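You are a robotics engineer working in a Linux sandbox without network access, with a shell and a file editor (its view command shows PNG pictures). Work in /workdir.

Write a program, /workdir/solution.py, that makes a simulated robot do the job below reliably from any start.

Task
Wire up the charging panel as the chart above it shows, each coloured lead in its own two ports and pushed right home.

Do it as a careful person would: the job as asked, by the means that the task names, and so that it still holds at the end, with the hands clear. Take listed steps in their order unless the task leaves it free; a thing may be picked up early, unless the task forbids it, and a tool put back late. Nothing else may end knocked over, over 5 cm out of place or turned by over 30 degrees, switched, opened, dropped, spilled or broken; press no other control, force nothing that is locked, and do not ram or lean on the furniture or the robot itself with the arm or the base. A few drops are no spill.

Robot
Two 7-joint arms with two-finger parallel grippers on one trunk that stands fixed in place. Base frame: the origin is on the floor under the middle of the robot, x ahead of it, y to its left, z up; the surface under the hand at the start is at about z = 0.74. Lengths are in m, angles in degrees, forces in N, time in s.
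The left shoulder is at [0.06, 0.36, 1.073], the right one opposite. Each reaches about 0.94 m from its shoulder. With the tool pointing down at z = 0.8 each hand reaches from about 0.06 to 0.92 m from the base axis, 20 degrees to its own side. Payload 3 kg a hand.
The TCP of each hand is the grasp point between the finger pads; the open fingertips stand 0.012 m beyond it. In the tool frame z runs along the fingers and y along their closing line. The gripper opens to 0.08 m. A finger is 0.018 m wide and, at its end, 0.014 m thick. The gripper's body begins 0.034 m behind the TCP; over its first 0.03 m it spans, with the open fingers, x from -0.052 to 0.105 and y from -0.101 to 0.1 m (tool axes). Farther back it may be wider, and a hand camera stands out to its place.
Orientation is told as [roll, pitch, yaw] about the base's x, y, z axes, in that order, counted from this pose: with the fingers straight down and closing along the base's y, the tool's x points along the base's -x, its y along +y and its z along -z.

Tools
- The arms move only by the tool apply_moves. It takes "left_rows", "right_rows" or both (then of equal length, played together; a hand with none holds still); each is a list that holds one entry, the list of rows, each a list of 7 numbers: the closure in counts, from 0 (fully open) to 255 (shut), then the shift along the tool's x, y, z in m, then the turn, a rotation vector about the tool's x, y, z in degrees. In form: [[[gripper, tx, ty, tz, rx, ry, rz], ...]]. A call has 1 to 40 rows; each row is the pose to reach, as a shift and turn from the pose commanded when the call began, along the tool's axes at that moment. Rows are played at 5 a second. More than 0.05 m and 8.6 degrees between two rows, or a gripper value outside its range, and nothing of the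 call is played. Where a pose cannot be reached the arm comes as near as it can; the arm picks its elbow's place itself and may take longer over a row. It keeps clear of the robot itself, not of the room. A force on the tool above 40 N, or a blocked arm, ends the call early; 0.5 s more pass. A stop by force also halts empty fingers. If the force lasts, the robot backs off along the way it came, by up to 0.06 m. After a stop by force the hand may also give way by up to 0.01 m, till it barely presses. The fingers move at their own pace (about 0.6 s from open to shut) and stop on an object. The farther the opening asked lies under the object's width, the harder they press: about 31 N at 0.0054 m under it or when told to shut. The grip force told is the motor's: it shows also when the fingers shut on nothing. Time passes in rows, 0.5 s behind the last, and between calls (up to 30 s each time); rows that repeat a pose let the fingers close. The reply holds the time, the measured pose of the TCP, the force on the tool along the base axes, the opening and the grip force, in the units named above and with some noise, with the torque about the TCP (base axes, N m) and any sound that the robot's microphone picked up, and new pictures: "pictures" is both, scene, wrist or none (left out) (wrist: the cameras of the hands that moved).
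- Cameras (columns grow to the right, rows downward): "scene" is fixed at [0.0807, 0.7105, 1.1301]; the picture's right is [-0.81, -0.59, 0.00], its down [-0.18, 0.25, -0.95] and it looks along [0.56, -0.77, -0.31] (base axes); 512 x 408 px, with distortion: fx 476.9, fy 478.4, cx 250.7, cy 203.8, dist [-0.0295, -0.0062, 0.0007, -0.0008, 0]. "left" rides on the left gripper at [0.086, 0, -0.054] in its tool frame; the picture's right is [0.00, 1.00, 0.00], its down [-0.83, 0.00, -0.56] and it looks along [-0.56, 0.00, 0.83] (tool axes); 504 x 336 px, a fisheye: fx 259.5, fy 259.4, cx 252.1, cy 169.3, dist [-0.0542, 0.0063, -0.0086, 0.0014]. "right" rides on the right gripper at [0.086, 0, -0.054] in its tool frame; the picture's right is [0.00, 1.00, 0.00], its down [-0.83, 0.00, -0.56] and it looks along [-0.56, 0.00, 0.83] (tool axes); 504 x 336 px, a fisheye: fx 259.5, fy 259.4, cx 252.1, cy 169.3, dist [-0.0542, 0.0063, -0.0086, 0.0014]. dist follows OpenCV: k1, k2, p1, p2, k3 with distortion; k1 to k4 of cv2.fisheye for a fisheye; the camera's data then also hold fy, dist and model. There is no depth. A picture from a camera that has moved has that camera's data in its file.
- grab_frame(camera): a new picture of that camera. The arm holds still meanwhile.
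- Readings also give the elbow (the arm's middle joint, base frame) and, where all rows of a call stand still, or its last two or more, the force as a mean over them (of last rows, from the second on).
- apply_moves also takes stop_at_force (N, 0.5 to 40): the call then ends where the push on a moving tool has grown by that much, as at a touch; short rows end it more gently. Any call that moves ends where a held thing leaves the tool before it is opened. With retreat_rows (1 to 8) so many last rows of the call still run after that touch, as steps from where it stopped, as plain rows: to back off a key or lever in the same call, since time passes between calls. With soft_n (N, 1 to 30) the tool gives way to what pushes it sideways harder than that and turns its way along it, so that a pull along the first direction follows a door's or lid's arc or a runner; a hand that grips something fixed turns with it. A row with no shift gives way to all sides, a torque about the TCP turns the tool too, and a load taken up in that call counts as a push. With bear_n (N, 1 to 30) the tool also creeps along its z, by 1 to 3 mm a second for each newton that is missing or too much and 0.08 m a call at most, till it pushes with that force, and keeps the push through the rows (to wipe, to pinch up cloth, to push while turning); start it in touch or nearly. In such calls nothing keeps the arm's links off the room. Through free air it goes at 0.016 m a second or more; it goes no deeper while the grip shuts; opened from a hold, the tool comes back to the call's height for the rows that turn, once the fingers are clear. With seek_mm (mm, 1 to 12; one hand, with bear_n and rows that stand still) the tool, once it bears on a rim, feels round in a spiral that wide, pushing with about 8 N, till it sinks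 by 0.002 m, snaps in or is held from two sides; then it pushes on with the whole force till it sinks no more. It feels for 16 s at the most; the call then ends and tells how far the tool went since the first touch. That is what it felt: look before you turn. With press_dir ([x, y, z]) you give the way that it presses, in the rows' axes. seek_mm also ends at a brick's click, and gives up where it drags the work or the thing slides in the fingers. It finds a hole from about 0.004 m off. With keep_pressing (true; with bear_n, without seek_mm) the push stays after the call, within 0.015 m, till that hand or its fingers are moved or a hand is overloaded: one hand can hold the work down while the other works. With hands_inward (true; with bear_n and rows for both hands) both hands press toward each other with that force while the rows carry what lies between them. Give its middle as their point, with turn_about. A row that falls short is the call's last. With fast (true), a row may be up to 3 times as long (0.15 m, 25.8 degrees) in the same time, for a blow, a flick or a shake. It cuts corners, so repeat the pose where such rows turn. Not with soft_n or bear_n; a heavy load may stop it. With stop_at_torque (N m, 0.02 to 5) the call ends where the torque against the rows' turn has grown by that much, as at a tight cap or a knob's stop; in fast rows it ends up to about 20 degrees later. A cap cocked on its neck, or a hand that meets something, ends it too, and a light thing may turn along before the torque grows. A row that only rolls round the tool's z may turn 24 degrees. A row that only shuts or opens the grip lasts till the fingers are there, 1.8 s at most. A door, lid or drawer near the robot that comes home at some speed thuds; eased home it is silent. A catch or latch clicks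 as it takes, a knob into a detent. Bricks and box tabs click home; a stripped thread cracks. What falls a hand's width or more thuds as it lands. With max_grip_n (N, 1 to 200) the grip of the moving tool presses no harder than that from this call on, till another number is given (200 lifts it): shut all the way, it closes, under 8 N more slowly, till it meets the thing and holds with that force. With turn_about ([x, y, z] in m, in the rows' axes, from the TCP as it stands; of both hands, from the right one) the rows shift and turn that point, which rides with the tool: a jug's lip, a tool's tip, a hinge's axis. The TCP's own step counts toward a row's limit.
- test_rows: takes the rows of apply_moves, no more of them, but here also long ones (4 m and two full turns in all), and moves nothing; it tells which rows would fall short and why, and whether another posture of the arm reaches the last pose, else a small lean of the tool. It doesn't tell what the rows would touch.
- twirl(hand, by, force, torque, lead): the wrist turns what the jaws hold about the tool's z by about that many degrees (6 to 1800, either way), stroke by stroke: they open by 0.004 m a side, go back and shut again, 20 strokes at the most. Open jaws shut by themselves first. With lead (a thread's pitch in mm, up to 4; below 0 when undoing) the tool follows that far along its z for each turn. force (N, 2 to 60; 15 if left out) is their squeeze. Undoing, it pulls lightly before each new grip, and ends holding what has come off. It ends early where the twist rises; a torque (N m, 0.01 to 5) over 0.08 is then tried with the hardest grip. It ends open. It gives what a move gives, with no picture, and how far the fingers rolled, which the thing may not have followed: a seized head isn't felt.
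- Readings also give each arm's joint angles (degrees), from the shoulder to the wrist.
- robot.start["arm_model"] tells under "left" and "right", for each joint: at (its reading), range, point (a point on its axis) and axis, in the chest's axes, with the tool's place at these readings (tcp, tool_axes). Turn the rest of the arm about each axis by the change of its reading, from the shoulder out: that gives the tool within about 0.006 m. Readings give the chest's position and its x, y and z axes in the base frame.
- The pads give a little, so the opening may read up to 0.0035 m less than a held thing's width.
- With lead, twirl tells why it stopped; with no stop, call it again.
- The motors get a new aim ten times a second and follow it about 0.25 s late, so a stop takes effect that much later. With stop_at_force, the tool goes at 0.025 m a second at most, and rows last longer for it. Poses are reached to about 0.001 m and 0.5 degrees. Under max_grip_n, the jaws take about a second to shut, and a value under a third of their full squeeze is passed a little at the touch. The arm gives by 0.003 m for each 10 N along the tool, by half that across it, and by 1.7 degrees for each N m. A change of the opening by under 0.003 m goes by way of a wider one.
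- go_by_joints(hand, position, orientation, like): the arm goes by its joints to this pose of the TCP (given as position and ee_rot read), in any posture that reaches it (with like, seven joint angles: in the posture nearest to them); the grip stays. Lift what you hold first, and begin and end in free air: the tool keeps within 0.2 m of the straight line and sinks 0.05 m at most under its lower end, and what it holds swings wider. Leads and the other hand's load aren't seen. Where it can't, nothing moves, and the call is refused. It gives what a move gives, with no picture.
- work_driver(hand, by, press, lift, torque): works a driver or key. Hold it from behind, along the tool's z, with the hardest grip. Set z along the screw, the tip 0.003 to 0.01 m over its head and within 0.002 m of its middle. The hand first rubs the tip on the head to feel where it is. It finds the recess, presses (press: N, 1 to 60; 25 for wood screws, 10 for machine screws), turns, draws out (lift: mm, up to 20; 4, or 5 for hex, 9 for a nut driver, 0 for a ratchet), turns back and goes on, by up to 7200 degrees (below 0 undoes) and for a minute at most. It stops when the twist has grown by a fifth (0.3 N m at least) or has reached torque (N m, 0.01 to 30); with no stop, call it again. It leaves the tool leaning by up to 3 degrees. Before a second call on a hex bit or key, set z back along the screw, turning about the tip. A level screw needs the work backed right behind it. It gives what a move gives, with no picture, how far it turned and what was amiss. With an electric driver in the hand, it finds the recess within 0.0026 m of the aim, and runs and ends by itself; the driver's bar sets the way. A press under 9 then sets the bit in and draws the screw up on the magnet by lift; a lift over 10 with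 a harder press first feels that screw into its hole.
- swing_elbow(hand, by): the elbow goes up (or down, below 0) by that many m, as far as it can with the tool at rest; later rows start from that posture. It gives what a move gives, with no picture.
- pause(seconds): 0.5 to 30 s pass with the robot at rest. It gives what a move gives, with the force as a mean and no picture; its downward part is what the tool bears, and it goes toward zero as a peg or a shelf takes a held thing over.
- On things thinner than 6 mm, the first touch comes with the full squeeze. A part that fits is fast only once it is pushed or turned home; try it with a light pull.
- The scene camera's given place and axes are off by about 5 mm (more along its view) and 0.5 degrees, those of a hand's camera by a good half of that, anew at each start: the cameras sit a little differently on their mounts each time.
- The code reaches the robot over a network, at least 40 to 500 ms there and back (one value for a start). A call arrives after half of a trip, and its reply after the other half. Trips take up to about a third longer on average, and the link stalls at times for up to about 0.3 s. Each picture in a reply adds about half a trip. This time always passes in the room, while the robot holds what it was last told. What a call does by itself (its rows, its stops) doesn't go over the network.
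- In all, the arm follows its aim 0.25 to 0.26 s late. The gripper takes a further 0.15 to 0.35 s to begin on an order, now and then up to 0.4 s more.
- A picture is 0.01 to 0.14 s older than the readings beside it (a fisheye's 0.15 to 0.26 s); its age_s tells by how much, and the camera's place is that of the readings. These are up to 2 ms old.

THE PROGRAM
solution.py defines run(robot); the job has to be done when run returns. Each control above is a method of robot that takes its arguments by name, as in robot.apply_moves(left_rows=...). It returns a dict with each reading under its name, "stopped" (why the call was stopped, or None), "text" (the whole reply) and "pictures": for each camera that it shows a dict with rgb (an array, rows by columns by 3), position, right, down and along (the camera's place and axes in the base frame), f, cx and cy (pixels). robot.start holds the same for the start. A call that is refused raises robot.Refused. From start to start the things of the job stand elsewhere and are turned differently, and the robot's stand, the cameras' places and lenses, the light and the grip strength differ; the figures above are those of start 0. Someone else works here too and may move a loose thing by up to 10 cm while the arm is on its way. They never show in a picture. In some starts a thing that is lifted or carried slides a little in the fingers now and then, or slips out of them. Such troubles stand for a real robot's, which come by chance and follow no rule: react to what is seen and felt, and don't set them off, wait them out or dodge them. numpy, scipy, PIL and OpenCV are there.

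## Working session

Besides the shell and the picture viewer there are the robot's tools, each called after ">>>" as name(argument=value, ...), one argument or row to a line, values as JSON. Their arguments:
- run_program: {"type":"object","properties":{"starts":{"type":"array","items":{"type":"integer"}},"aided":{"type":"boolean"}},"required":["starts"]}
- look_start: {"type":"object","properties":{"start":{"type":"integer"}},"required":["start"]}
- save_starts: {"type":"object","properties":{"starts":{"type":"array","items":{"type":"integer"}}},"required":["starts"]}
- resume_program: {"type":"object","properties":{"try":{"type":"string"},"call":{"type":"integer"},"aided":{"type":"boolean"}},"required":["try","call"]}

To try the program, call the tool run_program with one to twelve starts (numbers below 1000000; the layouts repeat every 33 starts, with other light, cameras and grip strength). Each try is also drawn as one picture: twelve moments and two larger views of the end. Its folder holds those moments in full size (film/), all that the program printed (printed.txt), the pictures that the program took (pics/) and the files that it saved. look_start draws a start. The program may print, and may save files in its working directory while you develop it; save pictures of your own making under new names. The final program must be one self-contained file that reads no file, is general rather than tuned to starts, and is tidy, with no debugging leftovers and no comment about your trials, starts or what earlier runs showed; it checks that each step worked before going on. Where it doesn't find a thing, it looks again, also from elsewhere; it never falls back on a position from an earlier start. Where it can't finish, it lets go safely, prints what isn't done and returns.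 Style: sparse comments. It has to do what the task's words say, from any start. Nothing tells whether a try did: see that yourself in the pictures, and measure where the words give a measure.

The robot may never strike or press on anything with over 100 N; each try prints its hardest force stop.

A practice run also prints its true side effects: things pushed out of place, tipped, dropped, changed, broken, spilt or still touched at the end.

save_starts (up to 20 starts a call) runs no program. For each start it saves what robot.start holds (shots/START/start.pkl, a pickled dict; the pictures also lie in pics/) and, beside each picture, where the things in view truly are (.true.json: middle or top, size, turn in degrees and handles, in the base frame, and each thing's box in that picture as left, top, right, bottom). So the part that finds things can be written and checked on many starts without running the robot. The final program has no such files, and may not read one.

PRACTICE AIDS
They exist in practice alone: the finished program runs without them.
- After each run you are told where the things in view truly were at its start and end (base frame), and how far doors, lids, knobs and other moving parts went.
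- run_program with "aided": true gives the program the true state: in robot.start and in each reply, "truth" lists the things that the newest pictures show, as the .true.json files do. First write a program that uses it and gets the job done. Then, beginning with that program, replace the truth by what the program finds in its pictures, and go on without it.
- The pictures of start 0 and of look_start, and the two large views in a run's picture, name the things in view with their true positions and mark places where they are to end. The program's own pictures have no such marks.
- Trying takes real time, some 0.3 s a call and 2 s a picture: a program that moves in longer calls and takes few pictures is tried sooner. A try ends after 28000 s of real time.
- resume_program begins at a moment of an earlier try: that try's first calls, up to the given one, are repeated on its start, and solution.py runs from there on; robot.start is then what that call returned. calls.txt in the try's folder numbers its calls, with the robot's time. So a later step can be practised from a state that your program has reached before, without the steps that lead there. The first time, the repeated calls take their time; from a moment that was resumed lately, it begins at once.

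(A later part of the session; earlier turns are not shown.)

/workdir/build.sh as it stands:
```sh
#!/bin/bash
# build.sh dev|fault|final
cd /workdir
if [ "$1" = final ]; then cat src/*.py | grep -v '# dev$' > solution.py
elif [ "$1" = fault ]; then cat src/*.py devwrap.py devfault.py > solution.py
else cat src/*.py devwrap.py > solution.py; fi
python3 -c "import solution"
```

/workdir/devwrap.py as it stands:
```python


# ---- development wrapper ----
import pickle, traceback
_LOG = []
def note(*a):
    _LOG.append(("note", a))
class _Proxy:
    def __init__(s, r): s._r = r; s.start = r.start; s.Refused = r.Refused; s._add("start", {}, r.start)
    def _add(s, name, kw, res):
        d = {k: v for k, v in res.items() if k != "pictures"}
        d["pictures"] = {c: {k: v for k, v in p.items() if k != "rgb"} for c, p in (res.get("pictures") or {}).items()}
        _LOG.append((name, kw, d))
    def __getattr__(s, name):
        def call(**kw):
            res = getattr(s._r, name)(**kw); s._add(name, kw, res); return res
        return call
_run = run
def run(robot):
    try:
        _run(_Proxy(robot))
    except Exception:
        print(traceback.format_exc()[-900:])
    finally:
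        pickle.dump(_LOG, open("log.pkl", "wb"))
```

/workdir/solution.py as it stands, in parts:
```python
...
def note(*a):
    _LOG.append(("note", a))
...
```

View /workdir/v/m.png

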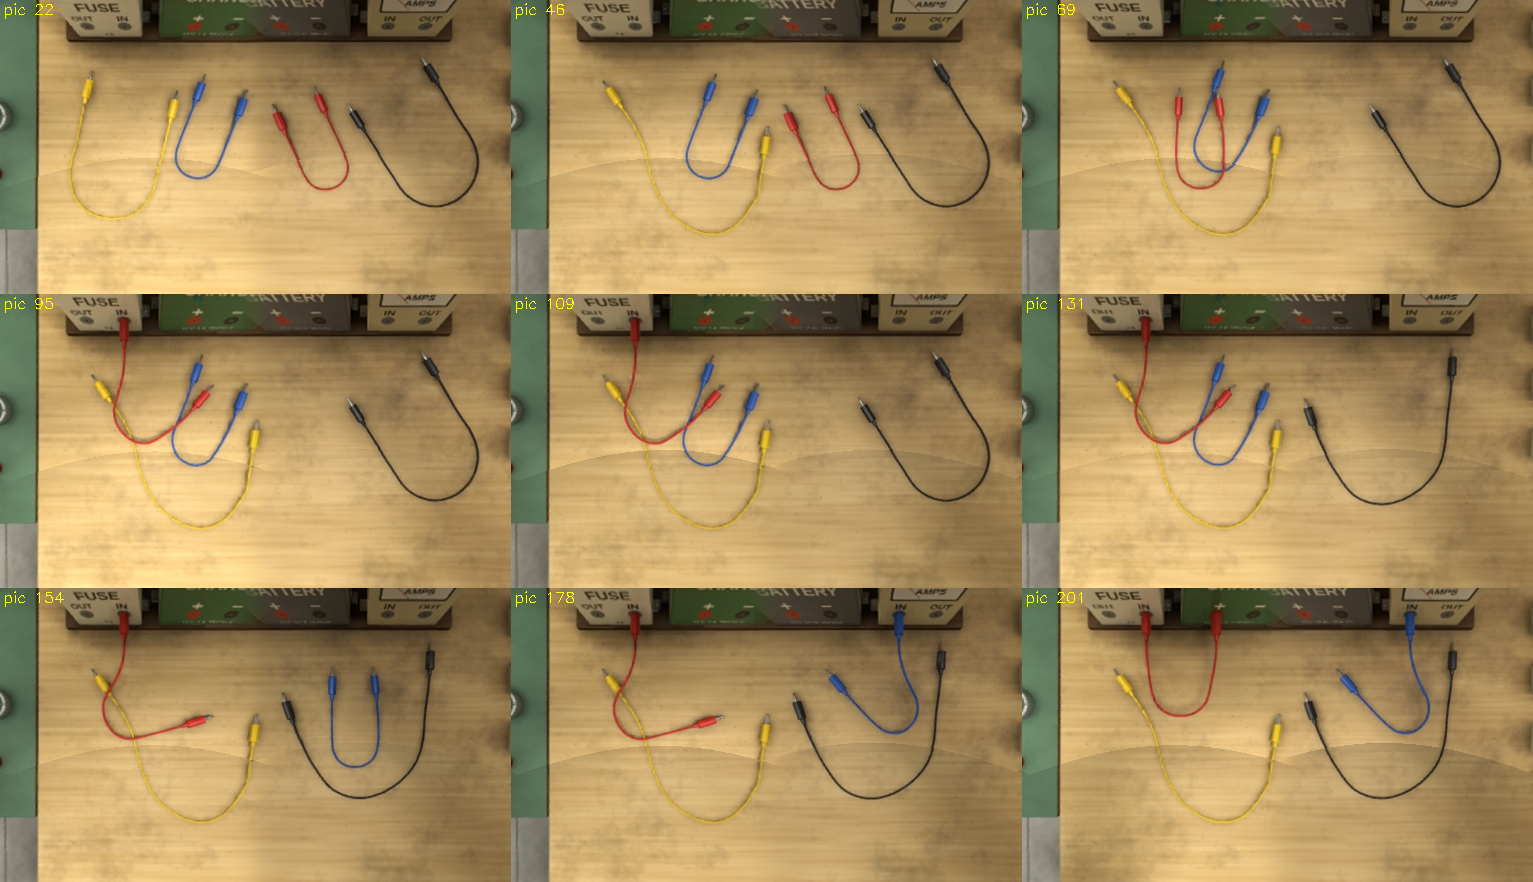

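```bash
cd /workdir && ./build.sh final && grep -c "note(\|# dev\|pickle\|open(\|truth" solution.py; awk 'length>120' solution.py | wc -l; md5sum solution.py; cp solution.py final_032.py; diff final_022.py solution.py; python3 -c "
L=[28,0,1,12,14,15,16,17,25,29,32,13, 2,4,5,6,7,8,9,10,11,18,20,23]
S=[33*k+m for k,m in zip(range(15000,30000,577),L)]
print(S[:12]); print(S[12:])"
```

```text
0
0
e8931734846676a64e9e3ef692fb0886  solution.py
291,292c291,292
< class Plug(namedtuple("Plug", "colour middle heading score")):
<     """A plug: the middle of its body and the way its pin points."""
---
> class Plug(namedtuple("Plug", "colour middle heading score dip", defaults=[0.0])):
>     """A plug: the middle of its body, the way its pin points, and how far it dips when the cable lifts its tail."""
296c296
<         return unit(self.heading)
---
>         return unit(self.heading) * np.cos(np.radians(self.dip)) - UP * np.sin(np.radians(self.dip))
346c346
< def fit_plug(plug, layers):
---
> def fit_plug(plug, layers, dip_play=0.01):
349c349
<         return plug._replace(middle=0.001 * values[:3], heading=values[3])
---
>         return plug._replace(middle=0.001 * values[:3], heading=values[3], dip=values[5])
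351c351
<     values = np.concatenate([1000 * plug.middle, [plug.heading, 7.0]])
---
>     values = np.concatenate([1000 * plug.middle, [plug.heading, 7.0, plug.dip]])
373c373,374
<             return np.concatenate(misses + [[(values[2] - lying) / 1.5, (values[4] - 7.0) / 0.7]])
---
>             rise = values[2] - lying - 1000 * BODY_HALF * np.sin(np.radians(abs(values[5])))
>             return np.concatenate(misses + [[rise / 1.5, (values[4] - 7.0) / 0.7, (values[5] - plug.dip) / dip_play]])
377c378
<     return posed(values)._replace(score=np.sum(np.abs(fit.fun[:-2]) < 2) / sum(len(e[1]) for e in edges))
---
>     return posed(values)._replace(score=np.sum(np.abs(fit.fun[:-3]) < 2) / sum(len(e[1]) for e in edges))
864c865
<         """From over a plug down to it, and with it to its port."""
---
>         """From over a plug down to it, and with it to its port, where it has to arrive level."""
865a867,868
>         raised_tail = np.sin(np.radians(plug.dip)) * ((BODY_HALF + GRIP_BACK) * UP + BODY_RADIUS * unit(plug.heading))
>         grasp = grasp.shifted(raised_tail)._replace(tilt=TILT - plug.dip)
1050,1054c1053,1055
<         views = self.look({hand: self.raised(way[1], 0.12)}) + self.look({hand: self.raised(way[1], 0.065)})
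<         seen = fit_plug(plug, [Layer(view, self.panel) for view in views])
<         if seen.score < 0.6 or np.linalg.norm(seen.middle - plug.middle) > 0.008:
<             raise Trouble(f"the {plug.colour} plug is not where it was")
<         way = self.way_to_port(seen, port)
---
>         way = self.way_to_port(self.look_closely(hand, plug, way[1]), port)
>         if way[1].tilt < TILT - 1 and not scene.is_clear(way[1]):
>             raise Trouble(f"the {plug.colour} plug lies too near the boxes")
1079a1081,1091
> 
>     def look_closely(self, hand, plug, grasp):
>         """The plug as it shows from just over it; taken as level unless that fits badly."""
>         layers = [Layer(self.look({hand: self.raised(grasp, height)})[0], self.panel) for height in (0.12, 0.065)]
>         seen = fit_plug(plug, layers)
>         if seen.score < 0.8:
>             dipping = fit_plug(plug, layers, dip_play=5.0)
>             seen = dipping if dipping.dip > 0 and dipping.score > seen.score else seen
>         if seen.score < 0.6 or np.linalg.norm(seen.middle - plug.middle) > 0.008:
>             raise Trouble(f"the {plug.colour} plug is not where it was")
>         return seen
[495028, 514041, 533083, 552135, 571178, 590220, 609262, 628304, 647353, 666398, 685442, 704464]
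[723494, 742537, 761579, 780621, 799663, 818705, 837747, 856789, 875831, 894879, 913922, 932966]
```

>>> run_program(
  starts=[495028,514041,533083,552135,571178,590220,609262,628304,647353,666398,685442,704464],
  aided=false,
)

```text
start 495028: the program ran to its end; ended at 604 s after 252 calls; force stops 0; side effects: none; picture: runs/032_start495028/film.png
truly, at the start (base frame, m): red patch lead middle [0.477, 0.123, 0.743]; red banana plug middle [0.587, 0.128, 0.747], turned 72.0 degrees; red banana plug middle [0.562, 0.052, 0.747], turned 72.0 degrees; yellow patch lead middle [0.503, 0.282, 0.743]; yellow banana plug middle [0.646, 0.366, 0.747], turned 92.0 degrees; yellow banana plug middle [0.652, 0.211, 0.747], turned 92.0 degrees; blue patch lead middle [0.577, 0.041, 0.743]; blue banana plug middle [0.675, 0.093, 0.747], turned 97.0 degrees; blue banana plug middle [0.684, 0.013, 0.747], turned 97.0 degrees; black patch lead middle [0.464, -0.18, 0.743]; black banana plug middle [0.607, -0.096, 0.747], turned 92.0 degrees; black banana plug middle [0.613, -0.252, 0.747], turned 92.0 degrees; wet cell middle [0.55, -0.402, 0.792], turned -94.0 degrees; wet cell middle [0.655, -0.402, 0.792], turned -88.0 degrees; wire guard middle [0.61, 0.54, 0.783], turned 90.0 degrees; wet cell middle [0.55, -0.487, 0.792], turned -87.0 degrees
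truly, at the end (base frame, m): red patch lead middle [0.646, 0.251, 0.764]; red banana plug middle [0.743, 0.304, 0.786], turned 90.0 degrees; red banana plug middle [0.743, 0.195, 0.786], turned 90.0 degrees; yellow patch lead middle [0.63, 0.185, 0.76]; yellow banana plug middle [0.743, 0.362, 0.786], turned 90.0 degrees; yellow banana plug middle [0.743, 0.007, 0.786], turned 90.0 degrees; blue patch lead middle [0.643, -0.104, 0.77]; blue banana plug middle [0.743, -0.051, 0.786], turned 90.0 degrees; blue banana plug middle [0.743, -0.158, 0.786], turned 90.0 degrees; black patch lead middle [0.629, -0.04, 0.76]; black banana plug middle [0.743, 0.137, 0.786], turned 91.0 degrees; black banana plug middle [0.743, -0.216, 0.786], turned 90.0 degrees; bulb middle [0.51, 0.65, 0.773], turned 90.0 degrees; lamp globe middle [0.675, 0.625, 0.774], turned 90.0 degrees; blue cell carrier middle [0.645, -0.722, 0.812], turned -90.0 degrees; wire guard middle [0.61, 0.54, 0.783], turned 90.0 degrees
All four leads are in their ports and pushed home.

start 514041: the program ran to its end; ended at 647 s after 254 calls; force stops 0; side effects: none; picture: runs/032_start514041/film.png
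truly, at the start (base frame, m): red patch lead middle [0.574, 0.032, 0.743]; red banana plug middle [0.681, 0.039, 0.747], turned 69.0 degrees; red banana plug middle [0.659, -0.044, 0.747], turned 70.0 degrees; yellow patch lead middle [0.514, 0.363, 0.743]; yellow banana plug middle [0.68, 0.36, 0.747], turned 61.0 degrees; yellow banana plug middle [0.605, 0.224, 0.747], turned 61.0 degrees; blue patch lead middle [0.544, 0.119, 0.745]; blue banana plug middle [0.644, 0.163, 0.747], turned 90.0 degrees; blue banana plug middle [0.65, 0.074, 0.747], turned 86.0 degrees; black patch lead middle [0.49, -0.218, 0.743]; black banana plug middle [0.605, -0.098, 0.747], turned 108.0 degrees; black banana plug middle [0.653, -0.246, 0.747], turned 108.0 degrees; swivel hook middle [0.505, 0.545, 0.767], turned -90.0 degrees; wire guard middle [0.61, 0.54, 0.783], turned 90.0 degrees; wet cell middle [0.55, -0.402, 0.792], turned -94.0 degrees; wet cell middle [0.655, -0.402, 0.792], turned -88.0 degrees
truly, at the end (base frame, m): red patch lead middle [0.642, 0.25, 0.771]; red banana plug middle [0.743, 0.304, 0.786], turned 90.0 degrees; red banana plug middle [0.743, 0.195, 0.786], turned 91.0 degrees; yellow patch lead middle [0.63, 0.184, 0.759]; yellow banana plug middle [0.743, 0.362, 0.786], turned 90.0 degrees; yellow banana plug middle [0.743, 0.007, 0.786], turned 90.0 degrees; blue patch lead middle [0.642, -0.105, 0.776]; blue banana plug middle [0.743, -0.051, 0.786], turned 90.0 degrees; blue banana plug middle [0.743, -0.158, 0.786], turned 90.0 degrees; black patch lead middle [0.629, -0.04, 0.76]; black banana plug middle [0.743, 0.137, 0.786], turned 90.0 degrees; black banana plug middle [0.743, -0.216, 0.786], turned 90.0 degrees; bulb middle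 [0.51, 0.65, 0.773], turned 90.0 degrees; lamp globe middle [0.675, 0.625, 0.774], turned 90.0 degrees; blue cell carrier middle [0.645, -0.722, 0.812], turned -90.0 degrees; wire guard middle [0.61, 0.54, 0.783], turned 90.0 degrees
All four leads are in their ports and pushed home.

start 533083: the program ran to its end; ended at 573 s after 252 calls; force stops 0; side effects: none; picture: runs/032_start533083/film.png
truly, at the start (base frame, m): red patch lead middle [0.588, -0.021, 0.743]; red banana plug middle [0.7, -0.028, 0.747], turned 67.0 degrees; red banana plug middle [0.664, -0.099, 0.747], turned 65.0 degrees; yellow patch lead middle [0.564, 0.206, 0.743]; yellow banana plug middle [0.682, 0.323, 0.747], turned 107.0 degrees; yellow banana plug middle [0.727, 0.174, 0.747], turned 107.0 degrees; blue patch lead middle [0.648, 0.056, 0.743]; blue banana plug middle [0.749, 0.098, 0.747], turned 90.0 degrees; blue banana plug middle [0.752, 0.019, 0.747], turned 94.0 degrees; black patch lead middle [0.58, -0.184, 0.743]; black banana plug middle [0.732, -0.118, 0.747], turned 85.0 degrees; black banana plug middle [0.718, -0.274, 0.747], turned 85.0 degrees; wet cell middle [0.6, -0.453, 0.792], turned -94.0 degrees; wet cell middle [0.705, -0.452, 0.792], turned -88.0 degrees; wire guard middle [0.66, 0.49, 0.783], turned 90.0 degrees; swivel hook middle [0.555, 0.495, 0.767], turned -90.0 degrees
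truly, at the end (base frame, m): red patch lead middle [0.692, 0.199, 0.777]; red banana plug middle [0.793, 0.253, 0.786], turned 90.0 degrees; red banana plug middle [0.793, 0.144, 0.786], turned 90.0 degrees; yellow patch lead middle [0.68, 0.134, 0.76]; yellow banana plug middle [0.793, 0.311, 0.786], turned 90.0 degrees; yellow banana plug middle [0.793, -0.044, 0.786], turned 91.0 degrees; blue patch lead middle [0.691, -0.156, 0.777]; blue banana plug middle [0.793, -0.101, 0.786], turned 90.0 degrees; blue banana plug middle [0.793, -0.209, 0.786], turned 90.0 degrees; black patch lead middle [0.679, -0.091, 0.759]; black banana plug middle [0.793, 0.086, 0.786], turned 91.0 degrees; black banana plug middle [0.793, -0.267, 0.786], turned 90.0 degrees; bulb middle [0.56, 0.6, 0.773], turned 90.0 degrees; wet cell middle [0.6, -0.537, 0.792], turned -87.0 degrees; blue cell carrier middle [0.695, -0.773, 0.812], turned -90.0 degrees; wet cell middle [0.705, -0.537, 0.792], turned 86.0 degrees
All four leads are in their ports and pushed home.

start 552135: the program ran to its end; ended at 641 s after 255 calls; force stops 0; side effects: none; picture: runs/032_start552135/film.png
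truly, at the start (base frame, m): red patch lead middle [0.532, -0.002, 0.743]; red banana plug middle [0.643, -0.015, 0.747], turned 64.0 degrees; red banana plug middle [0.604, -0.084, 0.747], turned 61.0 degrees; yellow patch lead middle [0.509, 0.318, 0.743]; yellow banana plug middle [0.673, 0.295, 0.747], turned 54.0 degrees; yellow banana plug middle [0.582, 0.169, 0.747], turned 54.0 degrees; blue patch lead middle [0.57, 0.084, 0.743]; blue banana plug middle [0.675, 0.114, 0.747], turned 85.0 degrees; blue banana plug middle [0.67, 0.034, 0.747], turned 83.0 degrees; black patch lead middle [0.469, -0.266, 0.743]; black banana plug middle [0.587, -0.149, 0.747], turned 107.0 degrees; black banana plug middle [0.631, -0.299, 0.747], turned 107.0 degrees; wet cell middle [0.55, -0.453, 0.792], turned -94.0 degrees; wet cell middle [0.655, -0.452, 0.792], turned -88.0 degrees; swivel hook middle [0.505, 0.495, 0.767], turned -90.0 degrees; wire guard middle [0.61, 0.49, 0.783], turned 90.0 degrees
truly, at the end (base frame, m): red patch lead middle [0.641, 0.199, 0.777]; red banana plug middle [0.743, 0.253, 0.786], turned 90.0 degrees; red banana plug middle [0.743, 0.144, 0.786], turned 91.0 degrees; yellow patch lead middle [0.63, 0.134, 0.76]; yellow banana plug middle [0.743, 0.311, 0.786], turned 90.0 degrees; yellow banana plug middle [0.743, -0.044, 0.786], turned 90.0 degrees; blue patch lead middle [0.642, -0.155, 0.774]; blue banana plug middle [0.743, -0.101, 0.786], turned 90.0 degrees; blue banana plug middle [0.743, -0.208, 0.786], turned 90.0 degrees; black patch lead middle [0.629, -0.091, 0.759]; black banana plug middle [0.743, 0.086, 0.786], turned 90.0 degrees; black banana plug middle [0.743, -0.267, 0.786], turned 90.0 degrees; bulb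 middle [0.51, 0.6, 0.773], turned 90.0 degrees; wet cell middle [0.55, -0.537, 0.792], turned -87.0 degrees; blue cell carrier middle [0.645, -0.773, 0.812], turned -90.0 degrees; lamp globe middle [0.675, 0.575, 0.774], turned 90.0 degrees
All four leads are in their ports and pushed home.

start 571178: the program ran to its end; ended at 766 s after 292 calls; force stops 0; side effects: none; picture: runs/032_start571178/film.png
truly, at the start (base frame, m): red patch lead middle [0.631, -0.148, 0.743]; red banana plug middle [0.736, -0.112, 0.747], turned 88.0 degrees; red banana plug middle [0.733, -0.192, 0.747], turned 88.0 degrees; yellow patch lead middle [0.571, 0.119, 0.743]; yellow banana plug middle [0.698, 0.226, 0.747], turned 102.0 degrees; yellow banana plug middle [0.73, 0.073, 0.747], turned 102.0 degrees; blue patch lead middle [0.606, -0.048, 0.743]; blue banana plug middle [0.688, 0.026, 0.747], turned 111.0 degrees; blue banana plug middle [0.717, -0.049, 0.747], turned 111.0 degrees; black patch lead middle [0.57, -0.368, 0.743]; black banana plug middle [0.704, -0.27, 0.747], turned 98.0 degrees; black banana plug middle [0.725, -0.425, 0.747], turned 98.0 degrees; swivel hook middle [0.555, 0.395, 0.767], turned -90.0 degrees; wet cell middle [0.6, -0.553, 0.792], turned -94.0 degrees; wire guard middle [0.66, 0.39, 0.783], turned 90.0 degrees; wet cell middle [0.705, -0.552, 0.792], turned -88.0 degrees
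truly, at the end (base frame, m): red patch lead middle [0.692, 0.1, 0.775]; red banana plug middle [0.793, 0.153, 0.786], turned 90.0 degrees; red banana plug middle [0.793, 0.044, 0.786], turned 91.0 degrees; yellow patch lead middle [0.679, 0.034, 0.76]; yellow banana plug middle [0.793, 0.211, 0.786], turned 90.0 degrees; yellow banana plug middle [0.793, -0.143, 0.786], turned 90.0 degrees; blue patch lead middle [0.692, -0.255, 0.775]; blue banana plug middle [0.793, -0.201, 0.786], turned 90.0 degrees; blue banana plug middle [0.793, -0.308, 0.786], turned 90.0 degrees; black patch lead middle [0.68, -0.19, 0.759]; black banana plug middle [0.793, -0.013, 0.786], turned 90.0 degrees; black banana plug middle [0.793, -0.366, 0.786], turned 90.0 degrees; wet cell middle [0.6, -0.637, 0.792], turned -87.0 degrees; wet cell middle [0.6, -0.553, 0.792], turned -94.0 degrees; dry cell middle [0.59, 0.79, 0.765], turned -65.0 degrees; wet cell middle [0.705, -0.637, 0.792], turned 86.0 degrees
All four leads are in their ports and pushed home.

start 590220: the program ran to its end; ended at 612 s after 272 calls; force stops 0; side effects: none; picture: runs/032_start590220/film.png
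truly, at the start (base frame, m): red patch lead middle [0.508, -0.142, 0.743]; red banana plug middle [0.602, -0.083, 0.747], turned 101.0 degrees; red banana plug middle [0.617, -0.162, 0.747], turned 101.0 degrees; yellow patch lead middle [0.551, 0.092, 0.744]; yellow banana plug middle [0.695, 0.172, 0.747], turned 91.0 degrees; yellow banana plug middle [0.7, 0.016, 0.747], turned 90.0 degrees; blue patch lead middle [0.602, 0.022, 0.743]; blue banana plug middle [0.706, 0.061, 0.747], turned 89.0 degrees; blue banana plug middle [0.705, -0.019, 0.747], turned 89.0 degrees; black patch lead middle [0.53, -0.401, 0.743]; black banana plug middle [0.674, -0.318, 0.747], turned 92.0 degrees; black banana plug middle [0.678, -0.474, 0.747], turned 92.0 degrees; wire guard middle [0.61, 0.34, 0.783], turned 90.0 degrees; wet cell middle [0.55, -0.602, 0.792], turned -94.0 degrees; swivel hook middle [0.505, 0.345, 0.767], turned -90.0 degrees
truly, at the end (base frame, m): red patch lead middle [0.642, 0.05, 0.773]; red banana plug middle [0.743, 0.104, 0.786], turned 90.0 degrees; red banana plug middle [0.743, -0.005, 0.786], turned 90.0 degrees; yellow patch lead middle [0.629, -0.015, 0.759]; yellow banana plug middle [0.743, 0.162, 0.786], turned 90.0 degrees; yellow banana plug middle [0.743, -0.193, 0.786], turned 90.0 degrees; blue patch lead middle [0.642, -0.305, 0.776]; blue banana plug middle [0.743, -0.251, 0.786], turned 90.0 degrees; blue banana plug middle [0.743, -0.358, 0.786], turned 90.0 degrees; black patch lead middle [0.629, -0.24, 0.761]; black banana plug middle [0.743, -0.063, 0.786], turned 90.0 degrees; black banana plug middle [0.743, -0.416, 0.786], turned 90.0 degrees; wet cell middle [0.55, -0.687, 0.792], turned -87.0 degrees; wet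 cell middle [0.55, -0.602, 0.792], turned -94.0 degrees; wet cell middle [0.655, -0.687, 0.792], turned 86.0 degrees; dry cell middle [0.54, 0.74, 0.765], turned -65.0 degrees
All four leads are in their ports and pushed home.

start 609262: the program ran to its end; ended at 596 s after 258 calls; force stops 0; side effects: none; picture: runs/032_start609262/film.png
truly, at the start (base frame, m): red patch lead middle [0.616, -0.204, 0.743]; red banana plug middle [0.712, -0.148, 0.747], turned 99.0 degrees; red banana plug middle [0.724, -0.227, 0.747], turned 99.0 degrees; yellow patch lead middle [0.554, 0.128, 0.743]; yellow banana plug middle [0.707, 0.192, 0.747], turned 84.0 degrees; yellow banana plug middle [0.692, 0.037, 0.747], turned 84.0 degrees; blue patch lead middle [0.589, -0.041, 0.743]; blue banana plug middle [0.695, -0.008, 0.747], turned 86.0 degrees; blue banana plug middle [0.689, -0.088, 0.747], turned 86.0 degrees; black patch lead middle [0.59, -0.335, 0.743]; black banana plug middle [0.74, -0.265, 0.747], turned 87.0 degrees; black banana plug middle [0.731, -0.421, 0.747], turned 87.0 degrees; wet cell middle [0.6, -0.603, 0.792], turned -94.0 degrees; wet cell middle [0.705, -0.602, 0.792], turned -88.0 degrees; wet cell middle [0.6, -0.687, 0.792], turned -87.0 degrees; swivel hook middle [0.555, 0.345, 0.767], turned -90.0 degrees
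truly, at the end (base frame, m): red patch lead middle [0.692, 0.05, 0.774]; red banana plug middle [0.793, 0.103, 0.786], turned 90.0 degrees; red banana plug middle [0.793, -0.005, 0.786], turned 90.0 degrees; yellow patch lead middle [0.68, -0.016, 0.759]; yellow banana plug middle [0.793, 0.161, 0.786], turned 90.0 degrees; yellow banana plug middle [0.793, -0.193, 0.786], turned 90.0 degrees; blue patch lead middle [0.692, -0.305, 0.775]; blue banana plug middle [0.793, -0.251, 0.786], turned 90.0 degrees; blue banana plug middle [0.793, -0.358, 0.786], turned 90.0 degrees; black patch lead middle [0.679, -0.24, 0.76]; black banana plug middle [0.793, -0.063, 0.786], turned 90.0 degrees; black banana plug middle [0.793, -0.416, 0.786], turned 90.0 degrees; wet cell middle [0.6, -0.687, 0.792], turned -87.0 degrees; wet cell middle [0.6, -0.603, 0.792], turned -94.0 degrees; dry cell middle [0.59, 0.74, 0.765], turned -65.0 degrees; wet cell middle [0.705, -0.687, 0.792], turned 86.0 degrees
All four leads are in their ports and pushed home.

start 628304: the program ran to its end; ended at 576 s after 235 calls; force stops 0; side effects: none; picture: runs/032_start628304/film.png
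truly, at the start (base frame, m): red patch lead middle [0.548, 0.036, 0.743]; red banana plug middle [0.653, 0.069, 0.747], turned 90.0 degrees; red banana plug middle [0.648, 0.011, 0.747], turned 97.0 degrees; yellow patch lead middle [0.587, 0.247, 0.743]; yellow banana plug middle [0.723, 0.342, 0.747], turned 97.0 degrees; yellow banana plug middle [0.741, 0.187, 0.747], turned 97.0 degrees; blue patch lead middle [0.651, 0.061, 0.743]; blue banana plug middle [0.753, 0.103, 0.747], turned 92.0 degrees; blue banana plug middle [0.755, 0.023, 0.747], turned 92.0 degrees; black patch lead middle [0.595, -0.102, 0.743]; black banana plug middle [0.749, -0.04, 0.747], turned 84.0 degrees; black banana plug middle [0.73, -0.195, 0.747], turned 83.0 degrees; swivel hook middle [0.555, 0.495, 0.767], turned -90.0 degrees; wet cell middle [0.6, -0.453, 0.792], turned -94.0 degrees; wire guard middle [0.66, 0.49, 0.783], turned 90.0 degrees
truly, at the end (base frame, m): red patch lead middle [0.692, 0.199, 0.776]; red banana plug middle [0.793, 0.253, 0.786], turned 90.0 degrees; red banana plug middle [0.793, 0.144, 0.786], turned 90.0 degrees; yellow patch lead middle [0.68, 0.134, 0.76]; yellow banana plug middle [0.793, 0.311, 0.786], turned 90.0 degrees; yellow banana plug middle [0.793, -0.044, 0.786], turned 90.0 degrees; blue patch lead middle [0.692, -0.155, 0.775]; blue banana plug middle [0.793, -0.101, 0.786], turned 90.0 degrees; blue banana plug middle [0.793, -0.208, 0.786], turned 90.0 degrees; black patch lead middle [0.679, -0.091, 0.759]; black banana plug middle [0.793, 0.086, 0.786], turned 90.0 degrees; black banana plug middle [0.793, -0.266, 0.786], turned 90.0 degrees; bulb middle [0.56, 0.6, 0.773], turned 90.0 degrees; wet cell middle [0.6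, -0.537, 0.792], turned -87.0 degrees; blue cell carrier middle [0.695, -0.773, 0.812], turned -90.0 degrees; lamp globe middle [0.725, 0.575, 0.774], turned 90.0 degrees
All four leads are in their ports and pushed home.

start 647353: the program ran to its end; ended at 633 s after 275 calls; force stops 0; side effects: none; picture: runs/032_start647353/film.png
truly, at the start (base frame, m): red patch lead middle [0.593, -0.149, 0.743]; red banana plug middle [0.692, -0.1, 0.747], turned 95.0 degrees; red banana plug middle [0.699, -0.18, 0.747], turned 95.0 degrees; yellow patch lead middle [0.51, 0.108, 0.743]; yellow banana plug middle [0.675, 0.127, 0.747], turned 68.0 degrees; yellow banana plug middle [0.617, -0.018, 0.747], turned 68.0 degrees; blue patch lead middle [0.584, -0.031, 0.743]; blue banana plug middle [0.685, 0.016, 0.747], turned 94.0 degrees; blue banana plug middle [0.69, -0.064, 0.747], turned 94.0 degrees; black patch lead middle [0.443, -0.305, 0.743]; black banana plug middle [0.585, -0.22, 0.747], turned 93.0 degrees; black banana plug middle [0.593, -0.375, 0.747], turned 93.0 degrees; wire guard middle [0.61, 0.39, 0.783], turned 90.0 degrees; swivel hook middle [0.505, 0.395, 0.767], turned -90.0 degrees
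truly, at the end (base frame, m): red patch lead middle [0.642, 0.099, 0.774]; red banana plug middle [0.743, 0.153, 0.786], turned 90.0 degrees; red banana plug middle [0.743, 0.044, 0.786], turned 91.0 degrees; yellow patch lead middle [0.63, 0.035, 0.759]; yellow banana plug middle [0.743, 0.211, 0.786], turned 90.0 degrees; yellow banana plug middle [0.743, -0.143, 0.786], turned 90.0 degrees; blue patch lead middle [0.642, -0.254, 0.772]; blue banana plug middle [0.743, -0.201, 0.786], turned 90.0 degrees; blue banana plug middle [0.743, -0.308, 0.786], turned 90.0 degrees; black patch lead middle [0.629, -0.19, 0.76]; black banana plug middle [0.743, -0.013, 0.786], turned 90.0 degrees; black banana plug middle [0.743, -0.366, 0.786], turned 90.0 degrees; wet cell middle [0.55, -0.637, 0.792], turned -87.0 degrees; wet cell middle [0.655, -0.637, 0.792], turned 86.0 degrees; wet cell middle [0.55, -0.553, 0.792], turned -94.0 degrees; dry cell middle [0.54, 0.79, 0.765], turned -65.0 degrees
All four leads are in their ports and pushed home.

start 666398: the program ran to its end; ended at 695 s after 306 calls; force stops 0; side effects: none; picture: runs/032_start666398/film.png
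truly, at the start (base frame, m): red patch lead middle [0.552, -0.052, 0.745]; red banana plug middle [0.661, -0.06, 0.748], turned 64.0 degrees; red banana plug middle [0.63, -0.131, 0.747], turned 66.0 degrees; yellow patch lead middle [0.524, 0.095, 0.744]; yellow banana plug middle [0.671, 0.188, 0.747], turned 97.0 degrees; yellow banana plug middle [0.669, 0.031, 0.747], turned 95.0 degrees; blue patch lead middle [0.576, 0.022, 0.743]; blue banana plug middle [0.673, 0.076, 0.747], turned 98.0 degrees; blue banana plug middle [0.683, -0.004, 0.747], turned 97.0 degrees; black patch lead middle [0.528, -0.325, 0.743]; black banana plug middle [0.661, -0.225, 0.747], turned 99.0 degrees; black banana plug middle [0.685, -0.379, 0.747], turned 99.0 degrees; wire guard middle [0.61, 0.44, 0.783], turned 90.0 degrees; swivel hook middle [0.505, 0.445, 0.767], turned -90.0 degrees; wet cell middle [0.55, -0.502, 0.792], turned -94.0 degrees; lamp globe middle [0.675, 0.525, 0.774], turned 90.0 degrees
truly, at the end (base frame, m): red patch lead middle [0.642, 0.15, 0.774]; red banana plug middle [0.743, 0.204, 0.786], turned 90.0 degrees; red banana plug middle [0.743, 0.095, 0.786], turned 90.0 degrees; yellow patch lead middle [0.63, 0.085, 0.759]; yellow banana plug middle [0.743, 0.262, 0.786], turned 90.0 degrees; yellow banana plug middle [0.743, -0.093, 0.786], turned 90.0 degrees; blue patch lead middle [0.642, -0.204, 0.772]; blue banana plug middle [0.743, -0.151, 0.786], turned 90.0 degrees; blue banana plug middle [0.743, -0.258, 0.786], turned 90.0 degrees; black patch lead middle [0.63, -0.14, 0.759]; black banana plug middle [0.743, 0.037, 0.786], turned 90.0 degrees; black banana plug middle [0.743, -0.316, 0.786], turned 90.0 degrees; wet cell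 middle [0.55, -0.587, 0.792], turned -87.0 degrees; bulb middle [0.51, 0.55, 0.773], turned 90.0 degrees; wet cell middle [0.655, -0.587, 0.792], turned 86.0 degrees; lamp handle middle [0.68, 0.76, 0.794], turned -78.0 degrees
All four leads are in their ports and pushed home.

start 685442: the program ran to its end; ended at 737 s after 272 calls; force stops 0; side effects: none; picture: runs/032_start685442/film.png
truly, at the start (base frame, m): red patch lead middle [0.561, -0.078, 0.743]; red banana plug middle [0.686, -0.067, 0.747], turned 83.0 degrees; red banana plug middle [0.633, -0.147, 0.747], turned 72.0 degrees; yellow patch lead middle [0.569, 0.165, 0.743]; yellow banana plug middle [0.683, 0.285, 0.747], turned 108.0 degrees; yellow banana plug middle [0.732, 0.137, 0.747], turned 108.0 degrees; blue patch lead middle [0.59, 0.004, 0.743]; blue banana plug middle [0.68, 0.068, 0.747], turned 105.0 degrees; blue banana plug middle [0.701, -0.009, 0.747], turned 105.0 degrees; black patch lead middle [0.56, -0.209, 0.743]; black banana plug middle [0.725, -0.229, 0.747], turned 55.0 degrees; black banana plug middle [0.634, -0.357, 0.747], turned 54.0 degrees; swivel hook middle [0.555, 0.445, 0.767], turned -90.0 degrees; wire guard middle [0.66, 0.44, 0.783], turned 90.0 degrees; wet cell middle [0.6, -0.502, 0.792], turned -94.0 degrees; wet cell middle [0.705, -0.502, 0.792], turned -88.0 degrees
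truly, at the end (base frame, m): red patch lead middle [0.691, 0.151, 0.777]; red banana plug middle [0.793, 0.204, 0.786], turned 90.0 degrees; red banana plug middle [0.793, 0.095, 0.786], turned 91.0 degrees; yellow patch lead middle [0.679, 0.084, 0.76]; yellow banana plug middle [0.793, 0.262, 0.786], turned 90.0 degrees; yellow banana plug middle [0.793, -0.093, 0.786], turned 90.0 degrees; blue patch lead middle [0.692, -0.205, 0.775]; blue banana plug middle [0.793, -0.151, 0.786], turned 90.0 degrees; blue banana plug middle [0.793, -0.258, 0.786], turned 90.0 degrees; black patch lead middle [0.679, -0.14, 0.759]; black banana plug middle [0.793, 0.037, 0.786], turned 90.0 degrees; black banana plug middle [0.793, -0.316, 0.786], turned 90.0 degrees; wet cell middle [0.6, -0.587, 0.792], turned -87.0 degrees; bulb middle [0.56, 0.55, 0.773], turned 90.0 degrees; wet cell middle [0.6, -0.502, 0.792], turned -94.0 degrees; wet cell middle [0.705, -0.587, 0.792], turned 86.0 degrees
All four leads are in their ports and pushed home.

start 704464: the program ran to its end; ended at 630 s after 249 calls; force stops 1, the hardest at 40 N; side effects: none; picture: runs/032_start704464/film.png
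truly, at the start (base frame, m): red patch lead middle [0.578, -0.01, 0.743]; red banana plug middle [0.689, -0.008, 0.747], turned 70.0 degrees; red banana plug middle [0.661, -0.083, 0.747], turned 69.0 degrees; yellow patch lead middle [0.514, 0.235, 0.743]; yellow banana plug middle [0.66, 0.315, 0.747], turned 91.0 degrees; yellow banana plug middle [0.661, 0.159, 0.747], turned 91.0 degrees; blue patch lead middle [0.568, 0.037, 0.745]; blue banana plug middle [0.645, 0.114, 0.747], turned 116.0 degrees; blue banana plug middle [0.68, 0.043, 0.748], turned 111.0 degrees; black patch lead middle [0.534, -0.138, 0.743]; black banana plug middle [0.698, -0.16, 0.747], turned 54.0 degrees; black banana plug middle [0.607, -0.286, 0.747], turned 54.0 degrees; swivel hook middle [0.505, 0.495, 0.767], turned -90.0 degrees; wire guard middle [0.61, 0.49, 0.783], turned 90.0 degrees; bulb middle [0.51, 0.6, 0.773], turned 90.0 degrees
truly, at the end (base frame, m): red patch lead middle [0.641, 0.199, 0.778]; red banana plug middle [0.743, 0.253, 0.786], turned 90.0 degrees; red banana plug middle [0.743, 0.144, 0.786], turned 90.0 degrees; yellow patch lead middle [0.63, 0.134, 0.759]; yellow banana plug middle [0.743, 0.311, 0.786], turned 90.0 degrees; yellow banana plug middle [0.743, -0.044, 0.786], turned 90.0 degrees; blue patch lead middle [0.643, -0.154, 0.771]; blue banana plug middle [0.743, -0.101, 0.786], turned 89.0 degrees; blue banana plug middle [0.743, -0.208, 0.786], turned 90.0 degrees; black patch lead middle [0.629, -0.09, 0.76]; black banana plug middle [0.743, 0.086, 0.786], turned 90.0 degrees; black banana plug middle [0.743, -0.266, 0.786], turned 90.0 degrees; bulb middle [0.51, 0.6, 0.773], turned 90.0 degrees; wet cell middle [0.55, -0.537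, 0.792], turned -87.0 degrees; blue cell carrier middle [0.645, -0.773, 0.812], turned -90.0 degrees; lamp globe middle [0.675, 0.575, 0.774], turned 90.0 degrees
All four leads are in their ports and pushed home.
```

```bash
cd /workdir && md5sum solution.py final_032.py && wc -l solution.py && grep -n "open(\|np.load\|pickle\|imwrite\|\.save(\|truth" solution.py; ls -d */ | head -50
```

```text
e8931734846676a64e9e3ef692fb0886  solution.py
e8931734846676a64e9e3ef692fb0886  final_032.py
1180 solution.py
exp/
pics/
runs/
shots/
src/
src_015/
src_022/
start0/
v/
```

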